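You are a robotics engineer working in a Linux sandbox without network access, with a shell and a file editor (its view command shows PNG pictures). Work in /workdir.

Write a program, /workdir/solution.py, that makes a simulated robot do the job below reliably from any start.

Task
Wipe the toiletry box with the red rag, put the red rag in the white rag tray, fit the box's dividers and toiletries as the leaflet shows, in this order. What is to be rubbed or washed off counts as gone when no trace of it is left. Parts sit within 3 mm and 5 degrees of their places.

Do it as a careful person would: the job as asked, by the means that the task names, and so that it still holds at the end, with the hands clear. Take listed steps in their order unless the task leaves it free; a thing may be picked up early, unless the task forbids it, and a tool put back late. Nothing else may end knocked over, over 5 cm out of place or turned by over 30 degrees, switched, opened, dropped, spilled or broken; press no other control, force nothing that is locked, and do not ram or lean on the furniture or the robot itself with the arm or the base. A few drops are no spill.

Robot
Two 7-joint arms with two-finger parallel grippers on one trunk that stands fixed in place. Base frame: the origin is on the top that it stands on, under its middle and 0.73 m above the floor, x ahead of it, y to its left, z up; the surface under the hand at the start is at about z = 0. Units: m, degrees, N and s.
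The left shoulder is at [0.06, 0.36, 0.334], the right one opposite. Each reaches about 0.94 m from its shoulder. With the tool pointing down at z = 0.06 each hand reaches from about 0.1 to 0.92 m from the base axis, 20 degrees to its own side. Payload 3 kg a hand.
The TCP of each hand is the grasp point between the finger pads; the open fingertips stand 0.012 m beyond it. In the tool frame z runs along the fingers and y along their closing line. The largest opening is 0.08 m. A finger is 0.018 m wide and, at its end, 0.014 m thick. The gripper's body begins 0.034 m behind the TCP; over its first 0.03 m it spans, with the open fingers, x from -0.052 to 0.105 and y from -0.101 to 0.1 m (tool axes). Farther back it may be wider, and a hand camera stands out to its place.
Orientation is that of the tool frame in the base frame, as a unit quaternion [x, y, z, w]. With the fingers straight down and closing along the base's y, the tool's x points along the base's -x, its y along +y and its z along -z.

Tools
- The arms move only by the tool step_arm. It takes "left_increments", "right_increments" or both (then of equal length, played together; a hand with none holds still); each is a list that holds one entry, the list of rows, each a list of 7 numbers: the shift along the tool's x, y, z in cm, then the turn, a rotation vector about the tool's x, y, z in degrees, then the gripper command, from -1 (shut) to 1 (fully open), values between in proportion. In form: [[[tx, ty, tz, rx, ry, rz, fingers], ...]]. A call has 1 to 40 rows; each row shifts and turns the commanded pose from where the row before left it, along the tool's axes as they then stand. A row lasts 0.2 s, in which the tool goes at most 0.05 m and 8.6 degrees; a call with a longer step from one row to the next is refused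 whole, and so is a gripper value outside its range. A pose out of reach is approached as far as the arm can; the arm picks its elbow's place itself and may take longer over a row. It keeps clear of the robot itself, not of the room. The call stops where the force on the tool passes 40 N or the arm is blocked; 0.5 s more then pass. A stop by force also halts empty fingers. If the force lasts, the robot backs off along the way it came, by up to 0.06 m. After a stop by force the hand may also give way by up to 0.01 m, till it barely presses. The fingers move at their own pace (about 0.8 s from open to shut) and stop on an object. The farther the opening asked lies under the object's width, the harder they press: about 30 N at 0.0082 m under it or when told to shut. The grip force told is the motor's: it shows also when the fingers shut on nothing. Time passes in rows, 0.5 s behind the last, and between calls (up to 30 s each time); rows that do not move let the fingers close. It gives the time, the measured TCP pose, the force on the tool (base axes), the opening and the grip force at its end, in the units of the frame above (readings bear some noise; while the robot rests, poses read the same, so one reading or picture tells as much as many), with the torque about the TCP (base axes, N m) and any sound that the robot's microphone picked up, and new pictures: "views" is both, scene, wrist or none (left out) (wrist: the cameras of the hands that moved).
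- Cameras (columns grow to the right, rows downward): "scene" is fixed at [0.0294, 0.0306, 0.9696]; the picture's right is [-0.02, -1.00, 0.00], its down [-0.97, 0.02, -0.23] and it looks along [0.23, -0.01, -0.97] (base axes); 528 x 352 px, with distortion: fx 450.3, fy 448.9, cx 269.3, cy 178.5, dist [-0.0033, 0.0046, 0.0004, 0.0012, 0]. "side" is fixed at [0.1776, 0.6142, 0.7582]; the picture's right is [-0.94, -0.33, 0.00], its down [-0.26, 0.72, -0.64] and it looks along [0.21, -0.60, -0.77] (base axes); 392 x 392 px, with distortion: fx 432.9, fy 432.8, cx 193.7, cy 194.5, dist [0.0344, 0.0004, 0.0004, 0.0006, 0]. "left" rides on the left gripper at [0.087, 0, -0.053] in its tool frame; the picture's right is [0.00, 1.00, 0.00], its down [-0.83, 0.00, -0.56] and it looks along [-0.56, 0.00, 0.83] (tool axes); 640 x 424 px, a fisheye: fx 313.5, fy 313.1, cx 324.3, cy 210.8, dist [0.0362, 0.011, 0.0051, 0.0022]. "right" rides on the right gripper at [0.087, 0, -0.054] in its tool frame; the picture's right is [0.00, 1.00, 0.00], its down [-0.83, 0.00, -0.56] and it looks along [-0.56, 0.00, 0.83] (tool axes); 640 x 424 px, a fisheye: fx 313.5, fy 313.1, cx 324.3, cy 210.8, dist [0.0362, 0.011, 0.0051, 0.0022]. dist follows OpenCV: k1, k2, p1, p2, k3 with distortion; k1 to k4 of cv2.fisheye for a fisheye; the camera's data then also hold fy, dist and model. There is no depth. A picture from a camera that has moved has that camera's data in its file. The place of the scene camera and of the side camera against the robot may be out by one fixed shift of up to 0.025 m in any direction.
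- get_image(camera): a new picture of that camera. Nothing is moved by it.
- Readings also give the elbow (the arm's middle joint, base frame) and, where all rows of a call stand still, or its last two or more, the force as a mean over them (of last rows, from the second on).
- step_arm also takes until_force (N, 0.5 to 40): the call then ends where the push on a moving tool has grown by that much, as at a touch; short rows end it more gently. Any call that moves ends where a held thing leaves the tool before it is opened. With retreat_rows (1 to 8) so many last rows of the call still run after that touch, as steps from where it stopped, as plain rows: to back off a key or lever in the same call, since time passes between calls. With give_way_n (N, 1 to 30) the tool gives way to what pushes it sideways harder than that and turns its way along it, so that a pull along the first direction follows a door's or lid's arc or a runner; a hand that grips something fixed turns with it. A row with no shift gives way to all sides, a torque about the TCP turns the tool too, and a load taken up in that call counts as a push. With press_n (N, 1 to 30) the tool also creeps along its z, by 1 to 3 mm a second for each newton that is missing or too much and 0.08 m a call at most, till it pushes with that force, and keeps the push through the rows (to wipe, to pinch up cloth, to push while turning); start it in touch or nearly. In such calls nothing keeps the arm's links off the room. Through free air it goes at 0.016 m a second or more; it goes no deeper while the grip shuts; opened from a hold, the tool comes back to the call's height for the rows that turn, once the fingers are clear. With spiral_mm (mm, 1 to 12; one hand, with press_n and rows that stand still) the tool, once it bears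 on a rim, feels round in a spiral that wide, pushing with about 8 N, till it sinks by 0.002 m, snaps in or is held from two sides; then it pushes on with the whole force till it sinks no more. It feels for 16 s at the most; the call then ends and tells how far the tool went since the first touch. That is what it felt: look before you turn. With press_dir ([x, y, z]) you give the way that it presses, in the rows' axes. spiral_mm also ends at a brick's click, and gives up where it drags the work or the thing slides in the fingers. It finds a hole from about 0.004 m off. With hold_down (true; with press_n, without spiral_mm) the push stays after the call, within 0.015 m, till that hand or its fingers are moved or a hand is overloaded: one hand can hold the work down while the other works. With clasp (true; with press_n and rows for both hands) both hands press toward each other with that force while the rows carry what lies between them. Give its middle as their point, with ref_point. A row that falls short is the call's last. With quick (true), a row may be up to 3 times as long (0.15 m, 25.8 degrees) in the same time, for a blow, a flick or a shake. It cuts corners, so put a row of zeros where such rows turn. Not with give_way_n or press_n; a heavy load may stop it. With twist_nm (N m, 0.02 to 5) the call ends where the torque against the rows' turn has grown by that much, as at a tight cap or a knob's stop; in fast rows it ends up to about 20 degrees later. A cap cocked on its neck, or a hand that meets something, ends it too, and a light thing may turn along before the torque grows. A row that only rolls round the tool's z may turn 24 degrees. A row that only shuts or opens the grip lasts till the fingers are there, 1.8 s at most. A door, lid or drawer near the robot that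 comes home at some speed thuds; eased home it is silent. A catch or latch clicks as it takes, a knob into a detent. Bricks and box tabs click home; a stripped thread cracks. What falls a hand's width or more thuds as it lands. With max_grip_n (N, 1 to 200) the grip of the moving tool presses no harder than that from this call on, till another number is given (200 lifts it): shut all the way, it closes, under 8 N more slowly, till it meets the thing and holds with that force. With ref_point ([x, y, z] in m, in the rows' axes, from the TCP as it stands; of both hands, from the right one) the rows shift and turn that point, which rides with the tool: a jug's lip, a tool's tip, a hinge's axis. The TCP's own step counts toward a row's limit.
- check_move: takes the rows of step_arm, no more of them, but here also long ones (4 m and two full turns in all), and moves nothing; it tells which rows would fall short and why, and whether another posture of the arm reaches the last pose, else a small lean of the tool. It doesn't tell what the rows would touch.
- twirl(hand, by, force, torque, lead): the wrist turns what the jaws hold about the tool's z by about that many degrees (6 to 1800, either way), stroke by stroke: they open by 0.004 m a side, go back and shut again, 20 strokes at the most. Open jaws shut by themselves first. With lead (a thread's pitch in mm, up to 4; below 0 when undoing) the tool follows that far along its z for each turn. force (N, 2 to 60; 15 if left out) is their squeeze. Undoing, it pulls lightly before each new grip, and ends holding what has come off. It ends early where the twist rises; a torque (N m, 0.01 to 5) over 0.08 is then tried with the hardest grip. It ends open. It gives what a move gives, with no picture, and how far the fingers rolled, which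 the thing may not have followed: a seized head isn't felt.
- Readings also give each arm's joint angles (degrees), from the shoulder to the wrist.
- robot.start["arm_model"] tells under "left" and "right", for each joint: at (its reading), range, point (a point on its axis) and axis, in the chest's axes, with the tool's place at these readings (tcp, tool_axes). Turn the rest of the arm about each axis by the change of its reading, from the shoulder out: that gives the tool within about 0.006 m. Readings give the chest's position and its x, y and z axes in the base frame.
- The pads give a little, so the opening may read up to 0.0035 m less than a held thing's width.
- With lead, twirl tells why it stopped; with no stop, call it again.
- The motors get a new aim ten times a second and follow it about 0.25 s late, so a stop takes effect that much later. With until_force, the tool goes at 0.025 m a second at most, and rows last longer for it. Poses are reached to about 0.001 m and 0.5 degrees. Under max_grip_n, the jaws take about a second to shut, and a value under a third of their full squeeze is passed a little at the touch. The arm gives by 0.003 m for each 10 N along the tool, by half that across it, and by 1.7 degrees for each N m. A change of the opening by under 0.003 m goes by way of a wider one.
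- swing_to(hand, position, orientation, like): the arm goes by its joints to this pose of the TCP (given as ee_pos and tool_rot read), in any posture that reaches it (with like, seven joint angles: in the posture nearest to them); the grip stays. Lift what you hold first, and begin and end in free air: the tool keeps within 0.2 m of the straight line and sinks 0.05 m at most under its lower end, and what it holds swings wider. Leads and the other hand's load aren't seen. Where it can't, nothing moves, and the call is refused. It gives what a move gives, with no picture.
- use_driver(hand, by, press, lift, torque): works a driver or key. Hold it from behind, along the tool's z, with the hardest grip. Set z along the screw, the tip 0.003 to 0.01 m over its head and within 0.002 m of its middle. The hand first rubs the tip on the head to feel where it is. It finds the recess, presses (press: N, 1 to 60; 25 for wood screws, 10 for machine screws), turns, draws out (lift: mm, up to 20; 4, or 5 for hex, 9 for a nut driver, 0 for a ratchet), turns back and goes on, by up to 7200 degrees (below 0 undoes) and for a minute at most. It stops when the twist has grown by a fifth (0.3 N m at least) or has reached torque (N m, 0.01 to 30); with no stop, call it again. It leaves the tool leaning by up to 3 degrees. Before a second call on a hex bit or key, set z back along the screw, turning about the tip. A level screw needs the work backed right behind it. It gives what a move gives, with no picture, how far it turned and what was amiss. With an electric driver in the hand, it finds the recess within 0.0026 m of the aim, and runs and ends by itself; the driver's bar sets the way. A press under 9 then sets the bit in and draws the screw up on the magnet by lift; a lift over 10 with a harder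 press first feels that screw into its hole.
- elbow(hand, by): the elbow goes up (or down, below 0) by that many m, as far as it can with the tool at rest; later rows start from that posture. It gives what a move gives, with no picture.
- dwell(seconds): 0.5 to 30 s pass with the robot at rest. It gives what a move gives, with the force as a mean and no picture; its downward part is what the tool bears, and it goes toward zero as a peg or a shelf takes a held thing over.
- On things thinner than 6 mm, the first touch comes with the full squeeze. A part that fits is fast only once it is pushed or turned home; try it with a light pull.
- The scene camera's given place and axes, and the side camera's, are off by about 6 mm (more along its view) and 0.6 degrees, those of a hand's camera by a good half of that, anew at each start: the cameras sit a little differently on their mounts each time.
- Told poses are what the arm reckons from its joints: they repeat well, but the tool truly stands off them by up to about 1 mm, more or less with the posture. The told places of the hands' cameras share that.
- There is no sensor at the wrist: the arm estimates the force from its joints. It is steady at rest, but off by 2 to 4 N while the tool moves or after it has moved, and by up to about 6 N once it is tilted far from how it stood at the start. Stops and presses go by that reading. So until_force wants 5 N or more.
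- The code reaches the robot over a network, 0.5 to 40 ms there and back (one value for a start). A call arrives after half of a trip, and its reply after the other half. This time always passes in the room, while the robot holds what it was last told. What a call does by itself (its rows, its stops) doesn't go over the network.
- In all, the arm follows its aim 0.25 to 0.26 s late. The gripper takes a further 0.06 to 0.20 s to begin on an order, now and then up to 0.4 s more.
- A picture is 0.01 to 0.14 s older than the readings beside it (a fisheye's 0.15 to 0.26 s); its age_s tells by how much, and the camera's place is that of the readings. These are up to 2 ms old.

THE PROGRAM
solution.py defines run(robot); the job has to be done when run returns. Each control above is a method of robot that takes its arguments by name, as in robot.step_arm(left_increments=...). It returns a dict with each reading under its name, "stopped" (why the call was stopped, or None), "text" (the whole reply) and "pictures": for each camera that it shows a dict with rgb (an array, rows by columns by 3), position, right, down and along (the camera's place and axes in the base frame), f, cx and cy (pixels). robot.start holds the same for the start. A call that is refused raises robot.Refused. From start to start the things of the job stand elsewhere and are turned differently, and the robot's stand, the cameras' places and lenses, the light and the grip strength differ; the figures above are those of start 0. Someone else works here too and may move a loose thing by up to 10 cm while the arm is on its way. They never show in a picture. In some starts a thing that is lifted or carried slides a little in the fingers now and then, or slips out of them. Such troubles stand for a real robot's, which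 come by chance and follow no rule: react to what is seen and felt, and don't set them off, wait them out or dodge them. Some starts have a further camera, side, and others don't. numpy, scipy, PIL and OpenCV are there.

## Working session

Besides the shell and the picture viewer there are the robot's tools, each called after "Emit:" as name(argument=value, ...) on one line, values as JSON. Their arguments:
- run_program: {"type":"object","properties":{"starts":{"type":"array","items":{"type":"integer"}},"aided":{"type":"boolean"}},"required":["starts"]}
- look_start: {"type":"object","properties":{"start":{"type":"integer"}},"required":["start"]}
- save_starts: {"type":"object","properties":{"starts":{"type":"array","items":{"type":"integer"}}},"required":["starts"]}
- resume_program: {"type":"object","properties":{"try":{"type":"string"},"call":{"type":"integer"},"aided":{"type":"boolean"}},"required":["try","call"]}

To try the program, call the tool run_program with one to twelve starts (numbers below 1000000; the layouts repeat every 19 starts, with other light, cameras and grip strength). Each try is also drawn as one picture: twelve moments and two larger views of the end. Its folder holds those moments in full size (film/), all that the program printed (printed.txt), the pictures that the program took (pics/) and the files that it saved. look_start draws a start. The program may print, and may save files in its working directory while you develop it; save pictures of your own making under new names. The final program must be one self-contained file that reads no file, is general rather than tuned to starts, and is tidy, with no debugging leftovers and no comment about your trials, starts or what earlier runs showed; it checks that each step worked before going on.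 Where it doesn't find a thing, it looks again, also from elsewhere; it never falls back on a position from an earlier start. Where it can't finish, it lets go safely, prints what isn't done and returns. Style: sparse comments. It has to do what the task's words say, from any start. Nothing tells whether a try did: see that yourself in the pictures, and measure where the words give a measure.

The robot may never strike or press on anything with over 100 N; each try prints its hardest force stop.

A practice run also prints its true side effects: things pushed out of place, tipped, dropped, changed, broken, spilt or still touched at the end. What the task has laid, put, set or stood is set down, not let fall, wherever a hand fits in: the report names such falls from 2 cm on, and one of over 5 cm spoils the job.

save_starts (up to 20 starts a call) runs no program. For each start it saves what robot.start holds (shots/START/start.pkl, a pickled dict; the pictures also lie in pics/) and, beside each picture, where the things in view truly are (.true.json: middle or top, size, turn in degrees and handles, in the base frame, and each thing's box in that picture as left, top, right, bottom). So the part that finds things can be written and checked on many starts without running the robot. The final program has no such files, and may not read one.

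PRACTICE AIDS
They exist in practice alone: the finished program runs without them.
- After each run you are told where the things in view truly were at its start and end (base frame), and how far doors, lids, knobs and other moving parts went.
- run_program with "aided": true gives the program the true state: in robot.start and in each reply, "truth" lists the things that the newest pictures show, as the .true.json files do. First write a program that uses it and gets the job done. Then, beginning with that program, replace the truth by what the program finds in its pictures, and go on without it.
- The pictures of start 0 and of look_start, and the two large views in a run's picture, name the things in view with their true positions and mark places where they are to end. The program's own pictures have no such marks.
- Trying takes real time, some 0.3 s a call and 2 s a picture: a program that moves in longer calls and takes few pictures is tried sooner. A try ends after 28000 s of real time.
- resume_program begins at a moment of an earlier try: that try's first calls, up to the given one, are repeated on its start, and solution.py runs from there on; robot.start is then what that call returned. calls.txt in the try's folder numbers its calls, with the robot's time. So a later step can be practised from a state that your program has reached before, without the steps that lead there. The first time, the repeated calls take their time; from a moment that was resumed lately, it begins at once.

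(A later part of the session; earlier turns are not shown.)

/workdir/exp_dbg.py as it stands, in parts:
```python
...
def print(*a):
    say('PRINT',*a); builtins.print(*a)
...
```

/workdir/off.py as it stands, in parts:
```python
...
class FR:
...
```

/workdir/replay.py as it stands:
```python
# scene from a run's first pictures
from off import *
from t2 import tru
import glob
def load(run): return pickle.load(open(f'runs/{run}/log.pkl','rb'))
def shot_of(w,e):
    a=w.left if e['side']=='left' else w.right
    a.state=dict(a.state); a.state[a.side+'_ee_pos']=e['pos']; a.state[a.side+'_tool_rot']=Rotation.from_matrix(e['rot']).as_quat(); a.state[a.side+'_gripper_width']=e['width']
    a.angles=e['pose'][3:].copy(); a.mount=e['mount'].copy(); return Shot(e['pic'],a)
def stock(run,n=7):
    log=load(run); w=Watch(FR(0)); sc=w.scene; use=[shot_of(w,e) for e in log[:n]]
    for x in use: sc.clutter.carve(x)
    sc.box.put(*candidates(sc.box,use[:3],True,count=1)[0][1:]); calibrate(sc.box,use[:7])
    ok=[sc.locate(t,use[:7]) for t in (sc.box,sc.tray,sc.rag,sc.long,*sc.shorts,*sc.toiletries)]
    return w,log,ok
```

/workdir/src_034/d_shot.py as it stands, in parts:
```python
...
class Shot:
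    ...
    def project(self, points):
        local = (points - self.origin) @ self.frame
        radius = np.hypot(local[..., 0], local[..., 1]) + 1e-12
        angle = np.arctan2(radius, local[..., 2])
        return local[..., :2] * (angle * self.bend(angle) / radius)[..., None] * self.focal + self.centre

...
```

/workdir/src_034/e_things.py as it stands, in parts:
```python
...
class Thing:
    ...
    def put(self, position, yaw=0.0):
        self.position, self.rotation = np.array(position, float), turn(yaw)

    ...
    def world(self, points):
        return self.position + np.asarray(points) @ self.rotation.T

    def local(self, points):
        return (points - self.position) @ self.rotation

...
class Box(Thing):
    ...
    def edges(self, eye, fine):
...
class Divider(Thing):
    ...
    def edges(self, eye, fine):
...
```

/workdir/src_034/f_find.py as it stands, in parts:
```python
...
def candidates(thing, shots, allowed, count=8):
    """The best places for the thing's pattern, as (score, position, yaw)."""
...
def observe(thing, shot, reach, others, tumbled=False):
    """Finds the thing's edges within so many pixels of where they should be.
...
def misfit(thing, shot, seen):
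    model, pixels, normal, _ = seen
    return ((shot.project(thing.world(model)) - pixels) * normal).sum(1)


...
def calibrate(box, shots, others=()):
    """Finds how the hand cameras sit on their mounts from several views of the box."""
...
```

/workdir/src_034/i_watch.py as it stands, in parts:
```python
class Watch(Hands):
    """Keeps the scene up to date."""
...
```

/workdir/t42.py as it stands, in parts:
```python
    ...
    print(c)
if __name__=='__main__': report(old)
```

View /workdir/v/m.png

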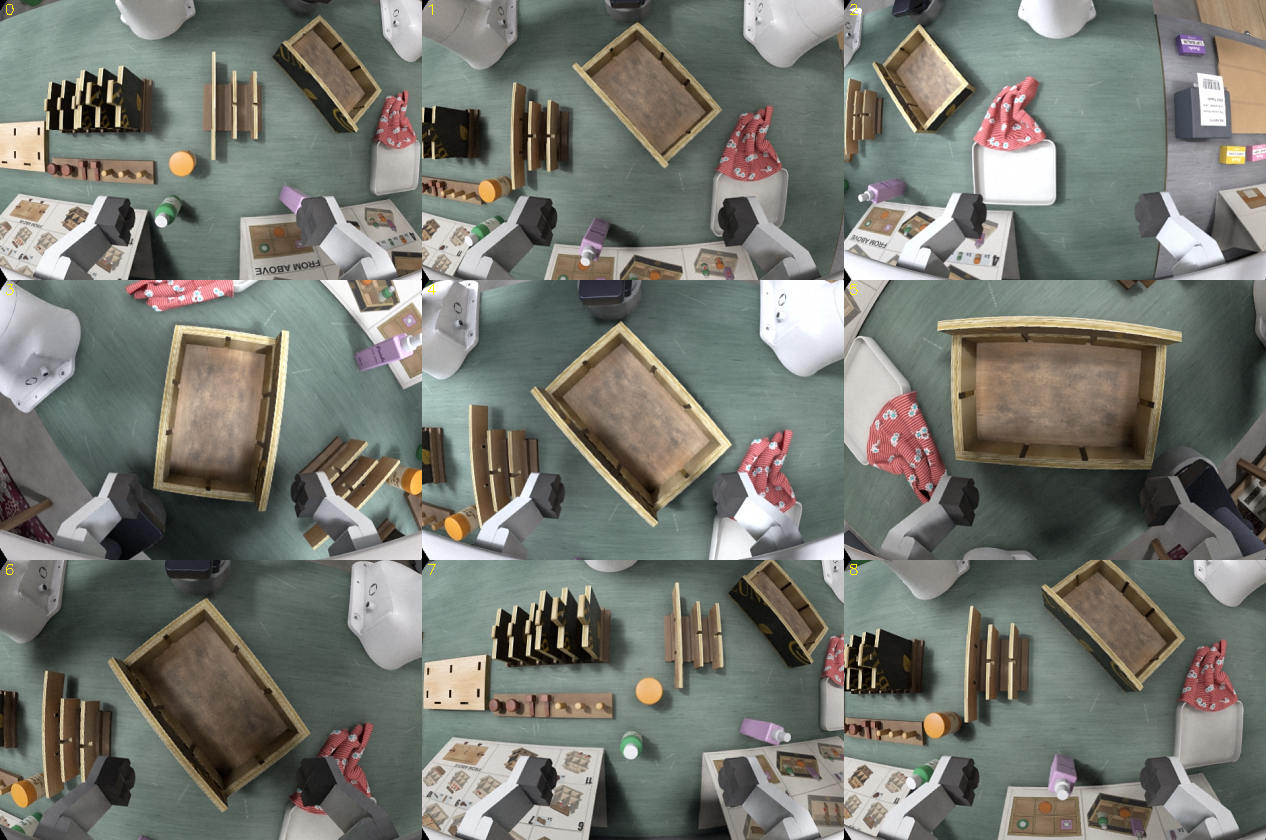

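```bash
cd /workdir; sed -n 1,232p src/f_find.py
```

```text
class Grid:
    def __init__(self, low, high, pitch):
        self.pitch = pitch
        lines = [np.arange(a, b, pitch) for a, b in zip(low, high)]
        self.points = np.stack([*np.meshgrid(*lines, indexing='ij'), np.zeros([len(v) for v in lines])], -1)

    def view(self, shots, likeness, heights):
        """The mean likeness of one level plane or several, over the pictures that show each spot."""
        total, count = 0, 0.05
        for shot in shots:
            pixels = shot.project(self.points + Z * np.array(heights)[..., None, None, None])
            seen = shot.pick(shot.open, pixels)
            total, count = total + seen * shot.pick(shot.likeness(likeness), pixels), count + seen
        return np.float32(total / count)

    def kernel(self, points, yaw):
        cells = points[:, :2] @ turn(yaw)[:2, :2].T / self.pitch
        half = int(abs(cells).max()) + 2
        kernel = np.zeros((2 * half + 1, 2 * half + 1), np.float32)
        base = np.floor(cells).astype(int)
        for corner in ((0, 0), (0, 1), (1, 0), (1, 1)):
            np.add.at(kernel, tuple((base + corner + half).T), (1 - abs(cells - base - corner)).prod(1))
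        return kernel / len(points)


TABLE = Grid([-0.04, -0.5], [0.66, 0.6], 0.003)


def candidates(thing, shots, allowed, count=8):
    """The best places for the thing's pattern, as (score, position, yaw)."""
    pattern = thing.pattern()
    views = {key: TABLE.view(shots, *key) for key in {layer[:2] for layer in pattern}}
    scores = np.array([sum(weight * cv2.filter2D(views[likeness, height], -1, TABLE.kernel(points, yaw))
                           for likeness, height, points, weight in pattern) for yaw in thing.yaws])
    best, found = np.where(allowed, scores.max(0), -1), []
    while len(found) < count and best.max() > thing.least_score:
        cell = np.unravel_index(best.argmax(), best.shape)
        point = TABLE.points[cell]
        found.append((best[cell], point + Z * thing.foot, thing.yaws[scores[:, cell[0], cell[1]].argmax()]))
        best[np.linalg.norm(TABLE.points - point, axis=-1) < 0.025] = -1
    return found


def tumbles(thing, layers, shots, centre, reach, is_free, count=4):
    """The best places for layers of colour in any attitude, by a random search that narrows."""
    pitch, random = 0.004, np.random.default_rng(0)
    grid = Grid(centre[:2] - reach, centre[:2] + reach, pitch)
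    heights = np.arange(0, 0.15, pitch)
    free = is_free(grid.points)
    volumes = {name: np.moveaxis(free * grid.view(shots, name, heights), 0, 2) for name in {one[0] for one in layers}}
    corner, rim = grid.points[0, 0], thing.surface[np.isin(thing.surface[:, 2], np.array(thing.blocks)[:, :, 2])]
    rim = rim[ConvexHull(rim).vertices] - thing.middle

    def best(middles, rotations, number):
        middles[:, 2] = np.maximum(middles[:, 2], -(rotations[:, 2] @ rim.T).min(1))
        score = -0.6 * (middles[:, 2] + (rotations[:, 2] @ rim.T).min(1))
        for name, points, weight in layers:
            cells = (middles[:, None] - corner + (points - thing.middle) @ rotations.transpose(0, 2, 1)) / pitch
            flat = np.ravel_multi_index(np.moveaxis(np.int32(cells + 0.5), -1, 0), volumes[name].shape, 'clip')
            score += weight * volumes[name].flat[flat].mean(1)
        order = np.argsort(-score)
        # Only the best few of each neighbourhood go on.
        order = order[np.unique(np.int32(middles[order] / [0.012, 0.012, 0.02]), axis=0, return_index=True)[1]]
        order = order[np.argsort(-score[order])[:number]]
        return middles[order], rotations[order], score[order]

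    def shaken(rotations, angles):
        twists = random.normal(size=(len(rotations), 3)) * angles
        return Rotation.from_rotvec(twists, degrees=True).as_matrix() @ rotations

    seeds = corner + pitch * np.argwhere(volumes[layers[0][0]] > 0.55)
    if not len(seeds):
        return []
    n = min(300000, 200 * len(seeds))
    rotations = shaken(np.tile(about(X, 90), (n, 1, 1)), random.choice([0, 0, 10, 25, 70], (n, 1)))
    rotations = turn(random.uniform(0, 360, n)) @ rotations
    middles = random.choice(seeds, n) - rotations @ (layers[0][1].mean(0) - thing.middle)
    middles, rotations, scores = best(middles, rotations, 120)
    for scale in (1, 1, 0.7, 0.5, 0.3, 0.2):
        sizes = np.tile(np.linspace(0, scale, 120), len(middles))[:, None]
        middles = middles.repeat(120, 0) + random.normal(size=(len(sizes), 3)) * 0.008 * sizes
        middles, rotations, scores = best(middles, shaken(rotations.repeat(120, 0), 12 * sizes), 120)
    found = []
    for middle, rotation, score in zip(middles, rotations, scores):
        if score > 0.3 and all(np.linalg.norm(middle - other[1]) > 0.025 for other in found):
            found.append((score, middle, rotation))
    return found[:count]


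def marked(thing, shots, others):
    """Above zero if the thing's marks show where they should, below zero if they are missing."""
    total = weights = 0.0
    for shot in shots:
        eye = thing.local(shot.origin)
        for bright, dark, channel, normal in thing.marks(eye):
            points = thing.world(np.vstack([bright, dark]))
            if shot.sees(points).all() and not any(other.hides(points, shot.origin).any() for other in others):
                a, b = (np.median(shot.sample(shot.channel(channel), thing.world(p))) for p in (bright, dark))
                weight = max(unit(eye - dark.mean(0)) @ normal, 0) ** 2
                total, weights = total + weight * np.clip((a - b) / max(a, b, 8) - 0.15, -0.3, 0.3), weights + weight
    return total / (weights + 0.1)


def observe(thing, shot, reach, others, tumbled=False):
    """Finds the thing's edges within so many pixels of where they should be.

    Gives the model points, the pixels, the edge normals and the number of points that should show.
    """
    eye = thing.local(shot.origin)
    parts = [e for e in (thing.outline(eye) if tumbled else thing.edges(eye, reach < 3.5)) if len(e[0])]
    model, tangent, inward = (np.vstack([e[i] for e in parts]) for i in range(3))
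    channels = np.concatenate([[e[3]] * len(e[0]) for e in parts])
    points = thing.world(model)
    pixels = shot.project(points)
    along = unit(shot.project(thing.world(model + 1e-4 * tangent)) - pixels)
    normal = along[:, ::-1] * [1, -1]
    normal *= np.sign(((shot.project(thing.world(model + 1e-4 * inward)) - pixels) * normal).sum(1))[:, None]
    shown = shot.sees(points)
    for other in [*others, *([thing] if isinstance(thing, Box) else [])]:
        shown &= ~other.hides(points, shot.origin)

    steps = np.arange(-reach - 1, reach + 1.01, 0.25)
    patch = (pixels[:, None, None] + normal[:, None, None] * steps[:, None, None]
             + along[:, None, None] * np.array([[-1.5], [0], [1.5]]))
    profile = np.zeros(patch.shape[:2])
    for name in set(channels):
        profile[channels == name] = shot.pick(shot.channel(name), patch[channels == name], cv2.INTER_CUBIC).mean(-1)
    slope, steps, rows = profile[:, 4:] - profile[:, :-4], steps[2:-2], np.arange(len(model))
    slope = np.where((channels == 'any')[:, None], abs(slope), slope)
    k = (slope * np.exp(-0.5 * (steps / reach) ** 2))[:, 1:-1].argmax(1) + 1
    for _ in range(3):
        here = slope[rows, k]
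        k = np.clip(k + (slope[rows, k + 1] > here) - (slope[rows, k - 1] > here), 1, len(steps) - 2)
    before, peak, after = slope[rows, k - 1], slope[rows, k], slope[rows, k + 1]
    offset = steps[k] + 0.25 * np.clip(0.5 * (before - after) / np.minimum(before - 2 * peak + after, -1e-6), -1, 1)
    good = shown & (peak > np.maximum(2.5, 0.05 * profile[rows, k + 2])) & (abs(offset) < reach)
    # Bright things look a little larger than they are.
    pixels = pixels + normal * (offset[:, None] + 0.2)
    return model[good], pixels[good], normal[good], np.where(shown, 1, 0.35 * tumbled).sum()


def misfit(thing, shot, seen):
    model, pixels, normal, _ = seen
    return ((shot.project(thing.world(model)) - pixels) * normal).sum(1)


def descend(residuals, x, scale):
    """Robust Gauss-Newton steps; x has a prior of zero mean and unit spread."""
    base = residuals(x)
    jac = np.stack([(residuals(x + 1e-3 * e) - base) / 1e-3 for e in np.eye(len(x))], -1)
    step = np.zeros(len(x))
    for _ in range(6):
        weight = 1 / (1 + ((base + jac @ step) / scale) ** 2) / 0.6 ** 2
        step = -np.linalg.solve(jac.T * weight @ jac + np.eye(len(x)), jac.T * weight @ base + x)
    return x + step


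def spread(x=0.0, y=0.0, z=0.0, roll=0.0, pitch=0.0, yaw=0.0):
    return np.array([x, y, z, *np.radians([roll, pitch, yaw])])


def fit(thing, shots, freedom, reaches, others=(), tumbled=False):
    """Moves the thing onto its edges. Gives the share of them that agree, and their number."""
    pivot, level = thing.middle * tumbled, turn(thing.yaw)
    centre, rotation, free = thing.world(pivot), thing.rotation, np.flatnonzero(freedom)

    def residuals(x):
        change = np.zeros(6)
        change[free] = x * freedom[free]
        thing.rotation = Rotation.from_rotvec(level @ change[3:]).as_matrix() @ rotation
        thing.position = centre + level @ change[:3] - thing.rotation @ pivot
        return np.concatenate([misfit(thing, shot, s) for shot, s in zip(shots, seen)])

    x = np.zeros(len(free))
    for reach in reaches:
        seen = [observe(thing, shot, reach, others, tumbled) for shot in shots]
        x = descend(residuals, x, reach / 4)
        errors = residuals(x)
    agree = int((abs(errors) < 0.8).sum())
    return agree / max(1, sum(s[3] for s in seen)), agree


def slip_of(divider, shots):
    """How far a standing divider is off along itself, going by its ends."""
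    shifts, score = np.arange(-0.035, 0.0355, 0.001), 0
    x = np.outer((-1, 1), divider.reach + np.arange(-0.0055, 0.006, 0.001)) + shifts[:, None, None]
    points = divider.world(x[..., None] * X + Z * divider.height)
    for shot in shots:
        wood = shot.sample(np.log(shot.light) + 2 * (shot.red - shot.blue), points)
        fall = wood[..., :6].mean(-1) - wood[..., 6:].mean(-1)
        score += (np.tanh(fall) * shot.sees(points).all(-1)).sum(1) / len(shots)
    return shifts[score.argmax()] * (score.max() > score[abs(shifts) < 0.0005].max() + 0.15)


def calibrate(box, shots, others=()):
    """Finds how the hand cameras sit on their mounts from several views of the box."""
    arms = list({shot.arm.side: shot.arm for shot in shots}.values())
    position, yaw = box.position.copy(), box.yaw
    mount, play = spread(0.003, 0.003, 0.004, 0.4, 0.4, 0.4), spread(0.0005, 0.0005, 0.0005, 0.08, 0.08, 0.08)

    def residuals(x):
        box.put(position + x[:3] * [0.02, 0.02, 0.0006], yaw + 5 * x[3])
        values = x[4:].reshape(-1, 6)
        for arm, value in zip(arms, values):
            arm.mount = value * mount
        for shot, value in zip(shots, values[len(arms):]):
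            shot.place(value * play)
        return np.concatenate([misfit(box, shot, s) for shot, s in zip(shots, seen)])

    x = np.zeros(4 + 6 * (len(arms) + len(shots)))
    for shot in shots:
        shot.arm.mount = np.zeros(6)
        shot.place()
    for reach in (10, 7, 5, 4, 2.5, 1.5, 1.5):
        seen = [observe(box, shot, reach, others) for shot in shots]
        x = descend(residuals, x, reach / 4)
        residuals(x)
    return [(abs(misfit(box, shot, s)) < 0.8).sum() / max(s[3], 1) for shot, s in zip(shots, seen)]


def centre_camera(divider, shot):
    """Corrects the camera's mount by a divider that is known to lie midway between the fingers."""
    before = divider.place
    share = fit(divider, [shot], spread(y=0.003, z=0.0004, yaw=0.5), (14, 8, 4, 2.5, 1.5))[0]
    offset = (divider.position - before[0]) @ shot.tool[:, 1]
    divider.position, divider.rotation = before
    if share > 0.4 and abs(offset) < 0.0025:
        shot.arm.mount[0] -= 0.8 * offset
        shot.place()
```

```bash
cd /workdir; cat > t52.py <<'E'
from replay import *
import sys,glob
def one(run,k=0):
    log=load(run); w=Watch(FR(0)); sc=w.scene; box=sc.box
    use=[shot_of(w,e) for e in log[7*k:7*k+7]]
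    c=candidates(box,use[:3],True,count=1)[0]
    box.put(*c[1:]); ag=calibrate(box,use)
    print(run,k,'score %.2f'%c[0],c[1][:2],c[2],'->',box.position,round(box.yaw,1),np.round(ag,2),flush=True)
    return w,box,use
if __name__=='__main__':
    if sys.argv[1]=='70':
        for k in range(4): w,box,use=one('034_start70',k)
        w,box,use=one('034_start70',0)
        print(w.left.mount*1e3,w.right.mount*1e3)
        ims=[]
        for s in use[3:]:
            im=cv2.resize(np.uint8(s.rgb.clip(0,255))[:,:,::-1],None,fx=2,fy=2,interpolation=cv2.INTER_CUBIC)
            seen=observe(box,s,1.5,()); e=misfit(box,s,seen)
            eye=box.local(s.origin)
            for ed in box.edges(eye,True):
                for p in s.project(box.world(ed[0])) if len(ed[0]) else []: cv2.circle(im,tuple(int(v) for v in p*2+.5),1,(0,0,255),-1)
            for p,x in zip(seen[1],e):
                if abs(x)<.8: cv2.circle(im,tuple(int(v) for v in p*2+.5),1,(0,255,0),-1)
            ims.append(im[40:700,250:1050])
        cv2.imwrite('v/m.png',np.vstack([np.hstack(ims[:2]),np.hstack(ims[2:])]))
    else:
        for r in sys.argv[1:]: one(r)
E
python3 t52.py 70 & python3 t52.py $(cd runs; ls -d 034_start* 032_start*) > v/a.txt; wait; cut -c1-140 v/a.txt
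```

```text
034_start70 0 score 0.49 [0.209 0.043] 222 -> [0.211 0.043 0.001] -138.1 [0.98 0.96 0.96 0.91 0.88 0.43 0.86]
034_start70 1 score 0.65 [0.212 0.043] 222 -> [0.212 0.043 0.001] -138.2 [0.99 0.96 0.95 0.9  0.89 0.47 0.86]
034_start70 2 score 0.75 [0.212 0.043] 222 -> [0.211 0.043 0.001] -138.0 [0.97 0.93 0.99 0.9  0.9  0.47 0.86]
034_start70 3 score 0.64 [0.212 0.043] 222 -> [0.211 0.043 0.001] -138.1 [0.98 0.98 0.94 0.88 0.88 0.46 0.87]
034_start70 0 score 0.49 [0.209 0.043] 222 -> [0.211 0.043 0.001] -138.1 [0.98 0.96 0.96 0.91 0.88 0.43 0.86]
[-1.93   1.868  1.659 -0.958  2.045  8.083] [ 1.186 -0.574 11.169  0.866 -4.9    2.548]
032_start54 0 score 0.78 [0.257 0.043] 264 -> [0.258 0.046 0.   ] -96.0 [0.99 0.86 0.94 0.93 0.95 0.95 0.9 ]
032_start55 0 score 0.87 [0.233 0.124] 273 -> [ 0.234  0.12  -0.   ] -87.5 [0.97 0.82 0.98 0.94 0.94 0.82 0.85]
032_start56 0 score 0.88 [0.323 0.133] 351 -> [0.328 0.133 0.   ] -7.6 [0.92 0.91 0.95 0.94 0.87 0.9  0.89]
032_start57 0 score 0.83 [0.23  0.001] 9 -> [ 0.232  0.004 -0.   ] 7.7 [0.96 0.91 0.99 0.94 0.91 0.89 0.92]
032_start58 0 score 0.87 [0.2   0.097] 12 -> [ 0.203  0.1   -0.   ] 11.1 [0.97 0.9  0.99 0.92 0.9  0.88 0.9 ]
032_start59 0 score 0.78 [0.248 0.028] 192 -> [0.248 0.027 0.   ] -166.6 [0.97 0.9  0.98 0.91 0.91 0.94 0.89]
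032_start60 0 score 0.80 [0.266 0.055] 270 -> [0.268 0.056 0.   ] -91.7 [0.97 0.91 0.97 0.92 0.93 0.93 0.9 ]
032_start61 0 score 0.87 [0.206 0.145] 339 -> [ 0.206  0.141 -0.   ] -21.1 [0.95 0.93 0.97 0.95 0.89 0.87 0.89]
032_start62 0 score 0.84 [0.365 0.13 ] 21 -> [ 0.366  0.134 -0.   ] 21.3 [0.94 0.93 0.96 0.91 0.94 0.85 0.94]
032_start63 0 score 0.82 [0.221 0.109] 174 -> [ 0.224  0.108 -0.   ] 173.6 [0.98 0.92 0.9  0.83 0.79 0.9  0.89]
032_start64 0 score 0.83 [0.239 0.001] 180 -> [ 0.239  0.001 -0.   ] -178.9 [0.98 0.91 0.98 0.91 0.9  0.93 0.9 ]
032_start65 0 score 0.80 [ 0.308 -0.005] 180 -> [ 0.307 -0.008  0.   ] 179.7 [0.96 0.86 0.97 0.91 0.94 0.95 0.92]
034_start101 0 score 0.83 [0.224 0.109] 174 -> [ 0.224  0.108 -0.   ] 173.6 [0.98 0.95 0.91 0.92 0.91 0.89 0.91]
034_start66 0 score 0.78 [0.275 0.121] 270 -> [0.279 0.119 0.   ] -89.9 [0.94 0.87 0.92 0.92 0.94 0.92 0.88]
034_start67 0 score 0.68 [0.251 0.16 ] 12 -> [0.255 0.16  0.   ] 12.0 [0.95 0.94 0.97 0.92 0.88 0.84 0.89]
034_start68 0 score 0.86 [0.32  0.034] 279 -> [0.319 0.033 0.   ] -81.6 [0.93 0.91 0.9  0.89 0.88 0.92 0.93]
034_start69 0 score 0.84 [0.269 0.001] 345 -> [0.268 0.003 0.   ] -14.0 [0.98 0.92 0.95 0.93 0.89 0.91 0.87]
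034_start70 0 score 0.49 [0.209 0.043] 222 -> [0.211 0.043 0.001] -138.1 [0.98 0.96 0.96 0.91 0.88 0.43 0.86]
034_start71 0 score 0.87 [ 0.197 -0.047] 276 -> [ 0.198 -0.045 -0.   ] -83.0 [0.99 0.97 0.99 0.84 0.88 0.94 0.91]
034_start72 0 score 0.74 [0.269 0.028] 267 -> [ 0.27  0.03 -0.  ] -91.7 [0.91 0.86 0.94 0.93 0.95 0.9  0.89]
034_start73 0 score 0.84 [0.254 0.043] 264 -> [ 0.257  0.046 -0.   ] -96.1 [0.99 0.85 0.94 0.94 0.93 0.95 0.9 ]
034_start74 0 score 0.86 [0.233 0.118] 273 -> [ 0.234  0.12  -0.   ] -87.5 [0.98 0.81 0.98 0.94 0.94 0.89 0.92]
034_start75 0 score 0.82 [0.329 0.13 ] 351 -> [0.328 0.132 0.   ] -7.7 [0.9  0.92 0.89 0.9  0.83 0.83 0.86]
034_start82 0 score 0.87 [0.224 0.106] 174 -> [ 0.224  0.107 -0.   ] 173.6 [0.99 0.92 0.95 0.9  0.89 0.9  0.9 ]
```

View /workdir/v/m.png

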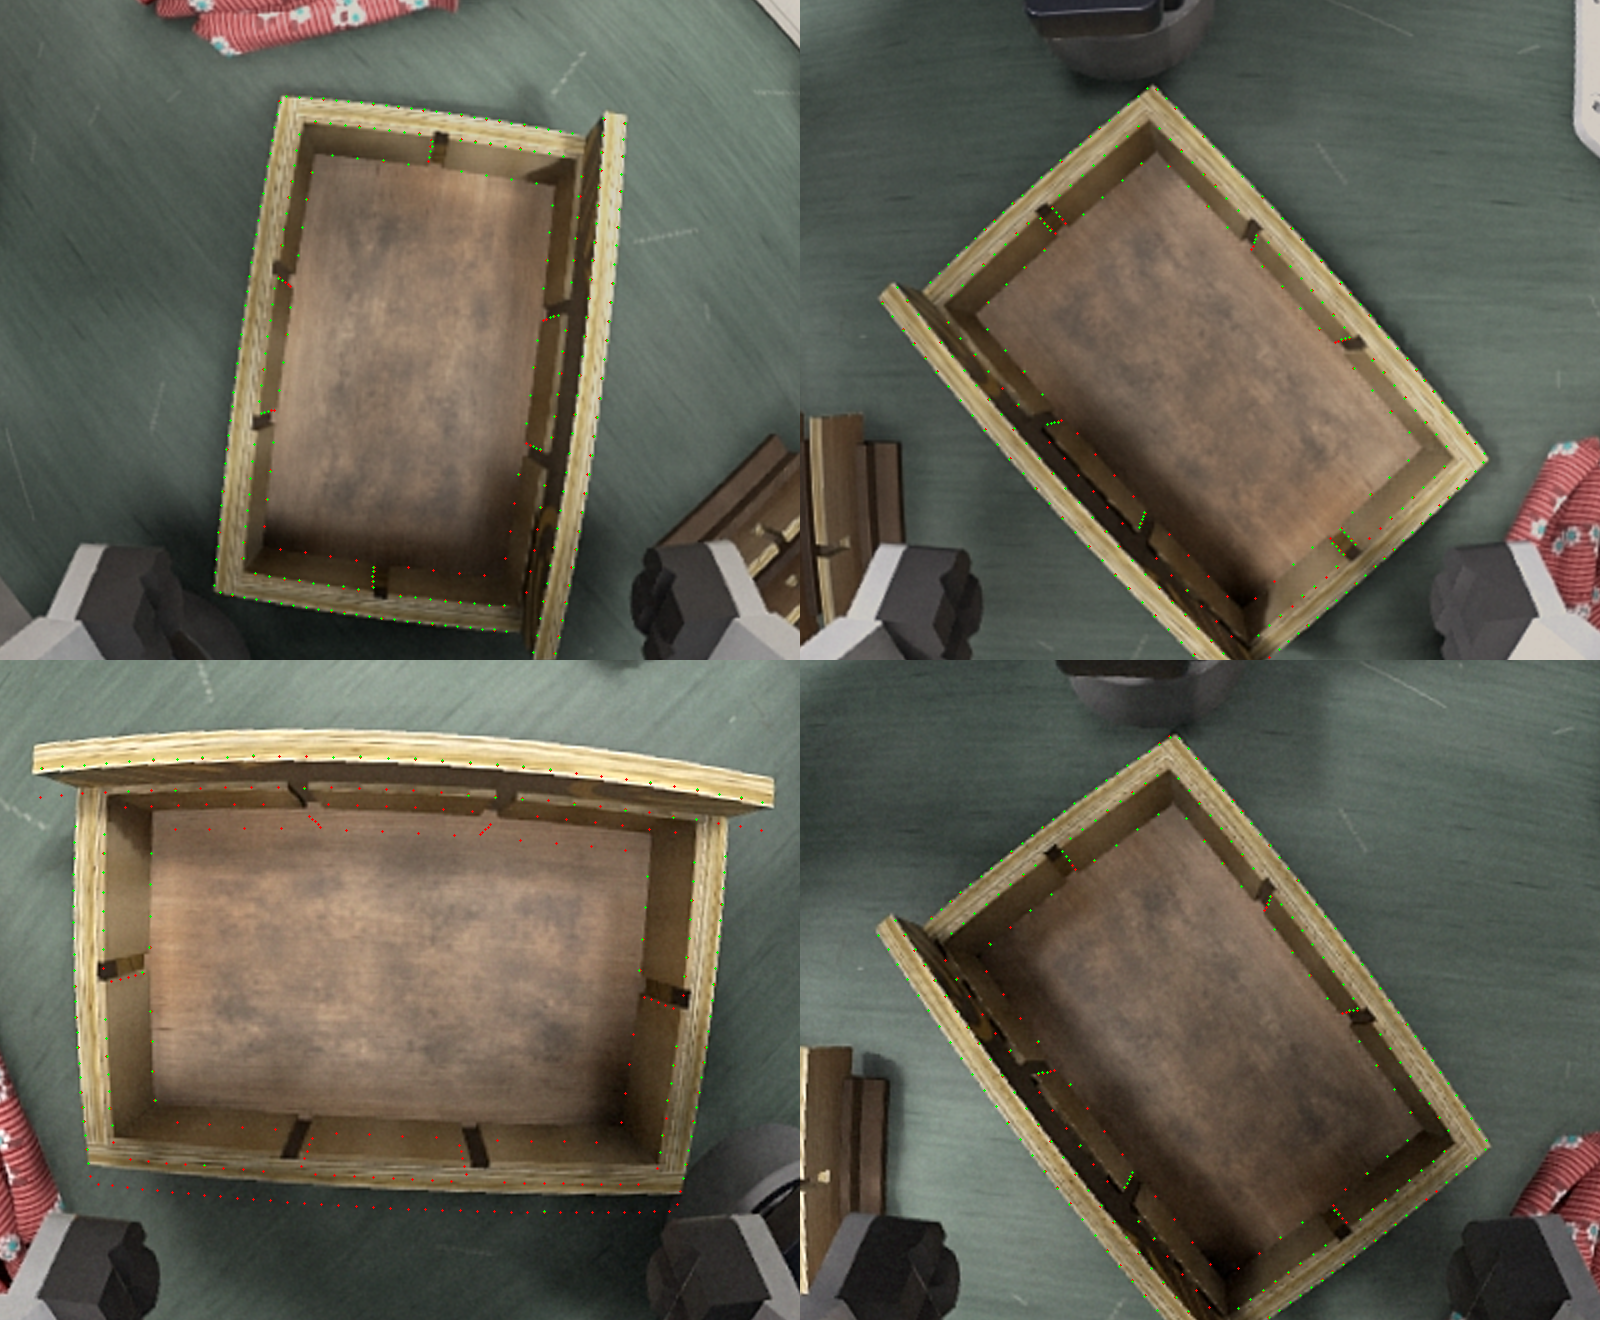

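```bash
cd /workdir; sed -n 70,226p src/g_scene.py; sed -n 28,78p src/d_shot.py
```

```text
class Scene:
    def __init__(self):
        self.box, self.tray, self.rag = Box('toiletry box'), Tray('rag tray'), Rag()
        self.long = Divider('long divider', 0.211)
        self.shorts = [Divider('first short divider', 0.131), Divider('second short divider', 0.131)]
        self.toiletries = [Balm('balm pot'), Lotion('lotion bottle'), Toner('toner bottle')]
        self.parts = [*self.shorts, self.long, *self.toiletries]
        self.clutter, self.dust, self.holder = Clutter(), None, {}
        # Where the fitted parts sit, in the box's frame.
        self.fitted = {}

    def solids(self, *skip):
        return [t for t in (self.box, self.tray, *self.parts) if t.position is not None and t not in skip]

    def gap(self, points, skip=(), table=True):
        prisms = [*FIXTURES, *self.holder.values(), *(p for thing in self.solids(*skip) for p in thing.prisms())]
        gap = np.minimum(distance(points, prisms), self.clutter.distance(points))
        return np.minimum(gap, points[..., 2] + 0.012) if table else gap

    def clearance(self, poses, opening, skip=()):
        points = carried(poses, np.vstack([HAND_BODY, finger_points(opening)]))
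        body, fingers = np.split(points[..., 2], [len(HAND_BODY)], 1)
        return np.minimum.reduce([self.gap(points, skip, False).min(1), body.min(1), 6 * fingers.min(1) + 0.009])

    def in_box(self, point):
        return bool((abs(self.box.local(point)[:2]) < [Box.L, Box.W]).all())

    def on_holder(self, part):
        return distance(part.world(part.middle) * [1, 1, 0], self.holder.values()) < 0

    def in_view(self, thing, shot):
        points = thing.world(thing.surface)
        return shot.sees(points[points[:, 2] > points[:, 2].max() - 0.02]).mean() > 0.9

    def follow_box(self):
        for part, (position, rotation) in self.fitted.items():
            part.position, part.rotation = self.box.world(position), self.box.rotation @ rotation

    def refine(self, thing, shots, error=0.006):
        """Fits the thing from where it is believed to be, and tells how well it fits."""
        nearest = min(np.linalg.norm(shot.origin - thing.position - Z * thing.blocks[-1][1][2]) for shot in shots)
        reaches = np.maximum(np.array([1, 0.6, 0.35, 0, 0]) * min(error * 315 / nearest, 16), [4, 4, 2.5, 1.5, 1.5])
        freedom = spread(0.01, 0.01, 0.0008, yaw=0 if thing.is_round else 10)
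        if not thing.upright:
            freedom[5] = 0.15
        elif thing is self.box:
            thing.put(thing.position * [1, 1, 0], thing.yaw)
            freedom = spread(0.01, 0.01, 0.0012, 0.15, 0.15, 10)
        elif isinstance(thing, Divider) and nearest < 0.14:
            freedom[0] = 0
        others = [t for t in self.solids(thing, self.tray) if not (thing in self.fitted and isinstance(t, Divider)
                                                                   and isinstance(thing, Divider))]
        share, count = fit(thing, shots, freedom, reaches, others, not thing.upright)
        free_ends = isinstance(thing, Divider) and thing.upright and freedom[0] and thing not in self.fitted
        if free_ends and slip_of(thing, shots):
            thing.position = thing.world(X * slip_of(thing, shots))
            share, count = fit(thing, shots, freedom, reaches, others)
        return share * min(1, count / (90 if thing is self.box else 22))

    def confirm(self, thing, shots, good=0.45, error=0.006):
        """Whether the thing still stands where it is believed to; if so, its place is made more exact."""
        before = thing.place
        if self.refine(thing, shots, error) > good and np.linalg.norm(thing.position - before[0]) < error + 0.001:
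            return self.found(thing)
        thing.position, thing.rotation = before
        return False

    def locate(self, thing, shots, within=np.inf):
        """Finds a thing that stands on the table, first where it was and then all around."""
        if thing is self.rag:
            return thing.find(shots) and self.found(thing)
        if not thing.upright:
            return self.confirm(thing, shots)
        if thing.position is not None and self.confirm(thing, shots, 0.62):
            return True
        before = thing.place
        good = 0.55 if isinstance(thing, (Box, Divider)) else 0.5
        taken = [t.footprint if t is self.box else t.prisms()[0] for t in self.solids(thing, self.tray)
                 if type(t) is type(thing) or (t is self.box and thing not in self.toiletries)]
        allowed = distance(TABLE.points, taken) > 0.012
        if before[0] is not None:
            allowed &= np.linalg.norm(TABLE.points - before[0], axis=-1) < within
        ranked = []
        for score, position, yaw in candidates(thing, shots, allowed):
            for start in thing.yaws if isinstance(thing, Toner) else [yaw]:
                thing.put(position + Z * Box.FLOOR * (thing in self.toiletries and self.in_box(position)), start)
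                quality = self.refine(thing, shots)
                if quality > good:
                    ranked.append((score + quality, thing.position, thing.rotation))
        thing.position, thing.rotation = max(ranked, key=lambda r: r[0])[1:] if ranked else before
        return bool(ranked) and self.found(thing)

    def is_free(self, taken, points):
        return ~self.clutter.covers(points) & (distance(points, taken) > 0.008)

    def guesses(self, part, shots, centre, reach):
        """Places where a part may lie or stand, going by what the pictures show besides the known things."""
        shots = [shot.without(self.solids(part, self.tray, *self.toiletries)) for shot in shots]
        # The wood of the box and of the holder would crowd out a part on the open table, so that is searched apart.
        places = [(score, middle - rotation @ part.middle, rotation)
                  for layers, taken in product(part.colours(), ([], [self.box.footprint, *self.holder.values()]))
                  for score, middle, rotation in tumbles(part, layers, shots, centre, reach,
                                                         partial(self.is_free, taken))]
        near = np.linalg.norm(TABLE.points - centre * [1, 1, 0], axis=-1) < reach
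        near &= self.is_free([p for other in self.solids(part, self.tray) for p in other.prisms()], TABLE.points)
        for part.foot in (0.02, 0.008, 0.0) if isinstance(part, Divider) else [0.0]:
            places += [(score, position, turn(yaw)) for score, position, yaw in candidates(part, shots, near, 2)]
        return [place[1:] for place in sorted(places, key=lambda place: -place[0])]

    def could_rest(self, part):
        """Whether there is room for the part where it is believed to be."""
        points = part.world(part.surface)
        taken = [p for other in self.solids(part, self.tray) if other.upright for p in other.prisms()]
        return (-0.006 < points[:, 2].min() < 0.06 and (distance(points, taken) < -0.0015).mean() < 0.2
                and np.median(distance(part.world(part.spine), taken)) > 0.003
                and self.clutter.covers(points).mean() < 0.6)

    def settle(self, part):
        """Lets a part stand straight, or lie flat, if it nearly does and nothing props it up."""
        before, lowest = part.place, part.world(part.surface)[:, 2].min()
        if part.upright:
            part.put(part.world(part.middle) - part.middle - Z * lowest * (lowest < 0.003), part.yaw)
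            part.foot = part.position[2]
        elif isinstance(part, Divider) and lowest < 0.006 and abs(part.rotation[2, 1]) > 0.93:
            part.lie_flat()
            if self.gap(part.world(part.surface), [part], table=False).min() < -0.002:
                part.position, part.rotation = before
        else:
            part.position = part.position - Z * lowest * (lowest < 0.003)

    def locate_fallen(self, part, shots, centre):
        """Finds a part in any attitude, from views that lie apart."""
        before, ranked, others = part.place, [], self.solids(part, self.tray)
        part.in_holder = False
        for (position, rotation), change in product(self.guesses(part, shots, centre, 0.22), part.lookalikes):
            part.position, part.rotation = position + rotation @ (part.middle - change @ part.middle), rotation @ change
            standing = isinstance(part, Divider) and abs(rotation[2, 2]) > 0.999
            freedom = spread(0.01, 0.01, 0.01, *[15 * (not standing)] * 2, 15)
            for reaches in ((4, 4) if standing else (9, 7, 5, 4), (4, 2.5, 1.5, 1.5)):
                share = fit(part, shots, freedom, reaches, others, True)[0]
            quality = share + marked(part, shots, others)
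            if share > 0.42 and quality > (0.62 if isinstance(part, Divider) else 0.42) and self.could_rest(part):
                ranked.append((quality, *part.place))
        part.position, part.rotation = max(ranked, key=lambda r: r[0])[1:] if ranked else before
        if ranked:
            self.settle(part)
        return bool(ranked) and self.found(part)

    def found(self, thing):
        footprint = [thing.footprint] if thing is self.box else thing.prisms()
        if thing.in_holder:
            self.holder[thing] = prism(thing.position, thing.yaw, 0.05, 0.022, 0.02)
        self.clutter.vacate([*footprint, *self.holder.values()])
        if thing is self.box:
            self.follow_box()
        return True

    def __init__(self, picture, arm):
        self.arm, self.pose, self.channels = arm, arm.pose, {}
        self.lens = picture['dist']
        self.focal = np.array([picture['f'], picture['fy']])
        self.centre = np.array([picture['cx'], picture['cy']])
        # Reckoned from the TCP, so that what is seen agrees with where the fingers go.
        self.told_origin = arm.position + arm.rotation @ CAMERA
        frame = np.array([picture['right'], picture['down'], picture['along']]).T
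        self.told_frame = Rotation.from_matrix(frame).as_matrix()
        self.place()
        self.tcp, self.tool = arm.position, arm.rotation
        self.size = np.array(picture['rgb'].shape[1::-1])
        self.open = self.unblocked(arm.width)
        self.balance(picture['rgb'].astype(np.float32))

    def place(self, nudge=np.zeros(6)):
        mount = self.arm.mount
        self.origin = self.told_origin + self.told_frame @ mount[:3] + nudge[:3]
        self.frame = (Rotation.from_rotvec(nudge[3:]).as_matrix() @ self.told_frame
                      @ Rotation.from_rotvec(mount[3:]).as_matrix())

    def bend(self, angle):
        k, a2 = self.lens, angle * angle
        return 1 + a2 * (k[0] + a2 * (k[1] + a2 * (k[2] + a2 * k[3])))

    def project(self, points):
        local = (points - self.origin) @ self.frame
        radius = np.hypot(local[..., 0], local[..., 1]) + 1e-12
        angle = np.arctan2(radius, local[..., 2])
        return local[..., :2] * (angle * self.bend(angle) / radius)[..., None] * self.focal + self.centre

    def rays(self, pixels):
        flat = (pixels - self.centre) / self.focal
        angle = radius = np.linalg.norm(flat, axis=-1, keepdims=True) + 1e-12
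        for _ in range(8):
            angle = radius / self.bend(angle)
        return np.concatenate([flat / radius * np.sin(angle), np.cos(angle)], -1) @ self.frame.T

    def on_level(self, pixels, height):
        rays = self.rays(pixels)
        return self.origin + rays * ((height - self.origin[2]) / np.minimum(rays[..., 2], -1e-3))[..., None]

    def pick(self, image, pixels, mode=cv2.INTER_LINEAR):
        flat = np.clip(pixels.reshape(-1, 2), -99, 2000).astype(np.float32)
        padded = np.vstack([flat, np.zeros((-len(flat) % 1024, 2), np.float32)]).reshape(-1, 1024, 2)
        values = cv2.remap(np.asarray(image, np.float32), padded, None, mode)
        return values.reshape(-1, *image.shape[2:])[:len(flat)].reshape(*pixels.shape[:-1], *image.shape[2:])

    def sample(self, image, points):
        return self.pick(image, self.project(points))
```

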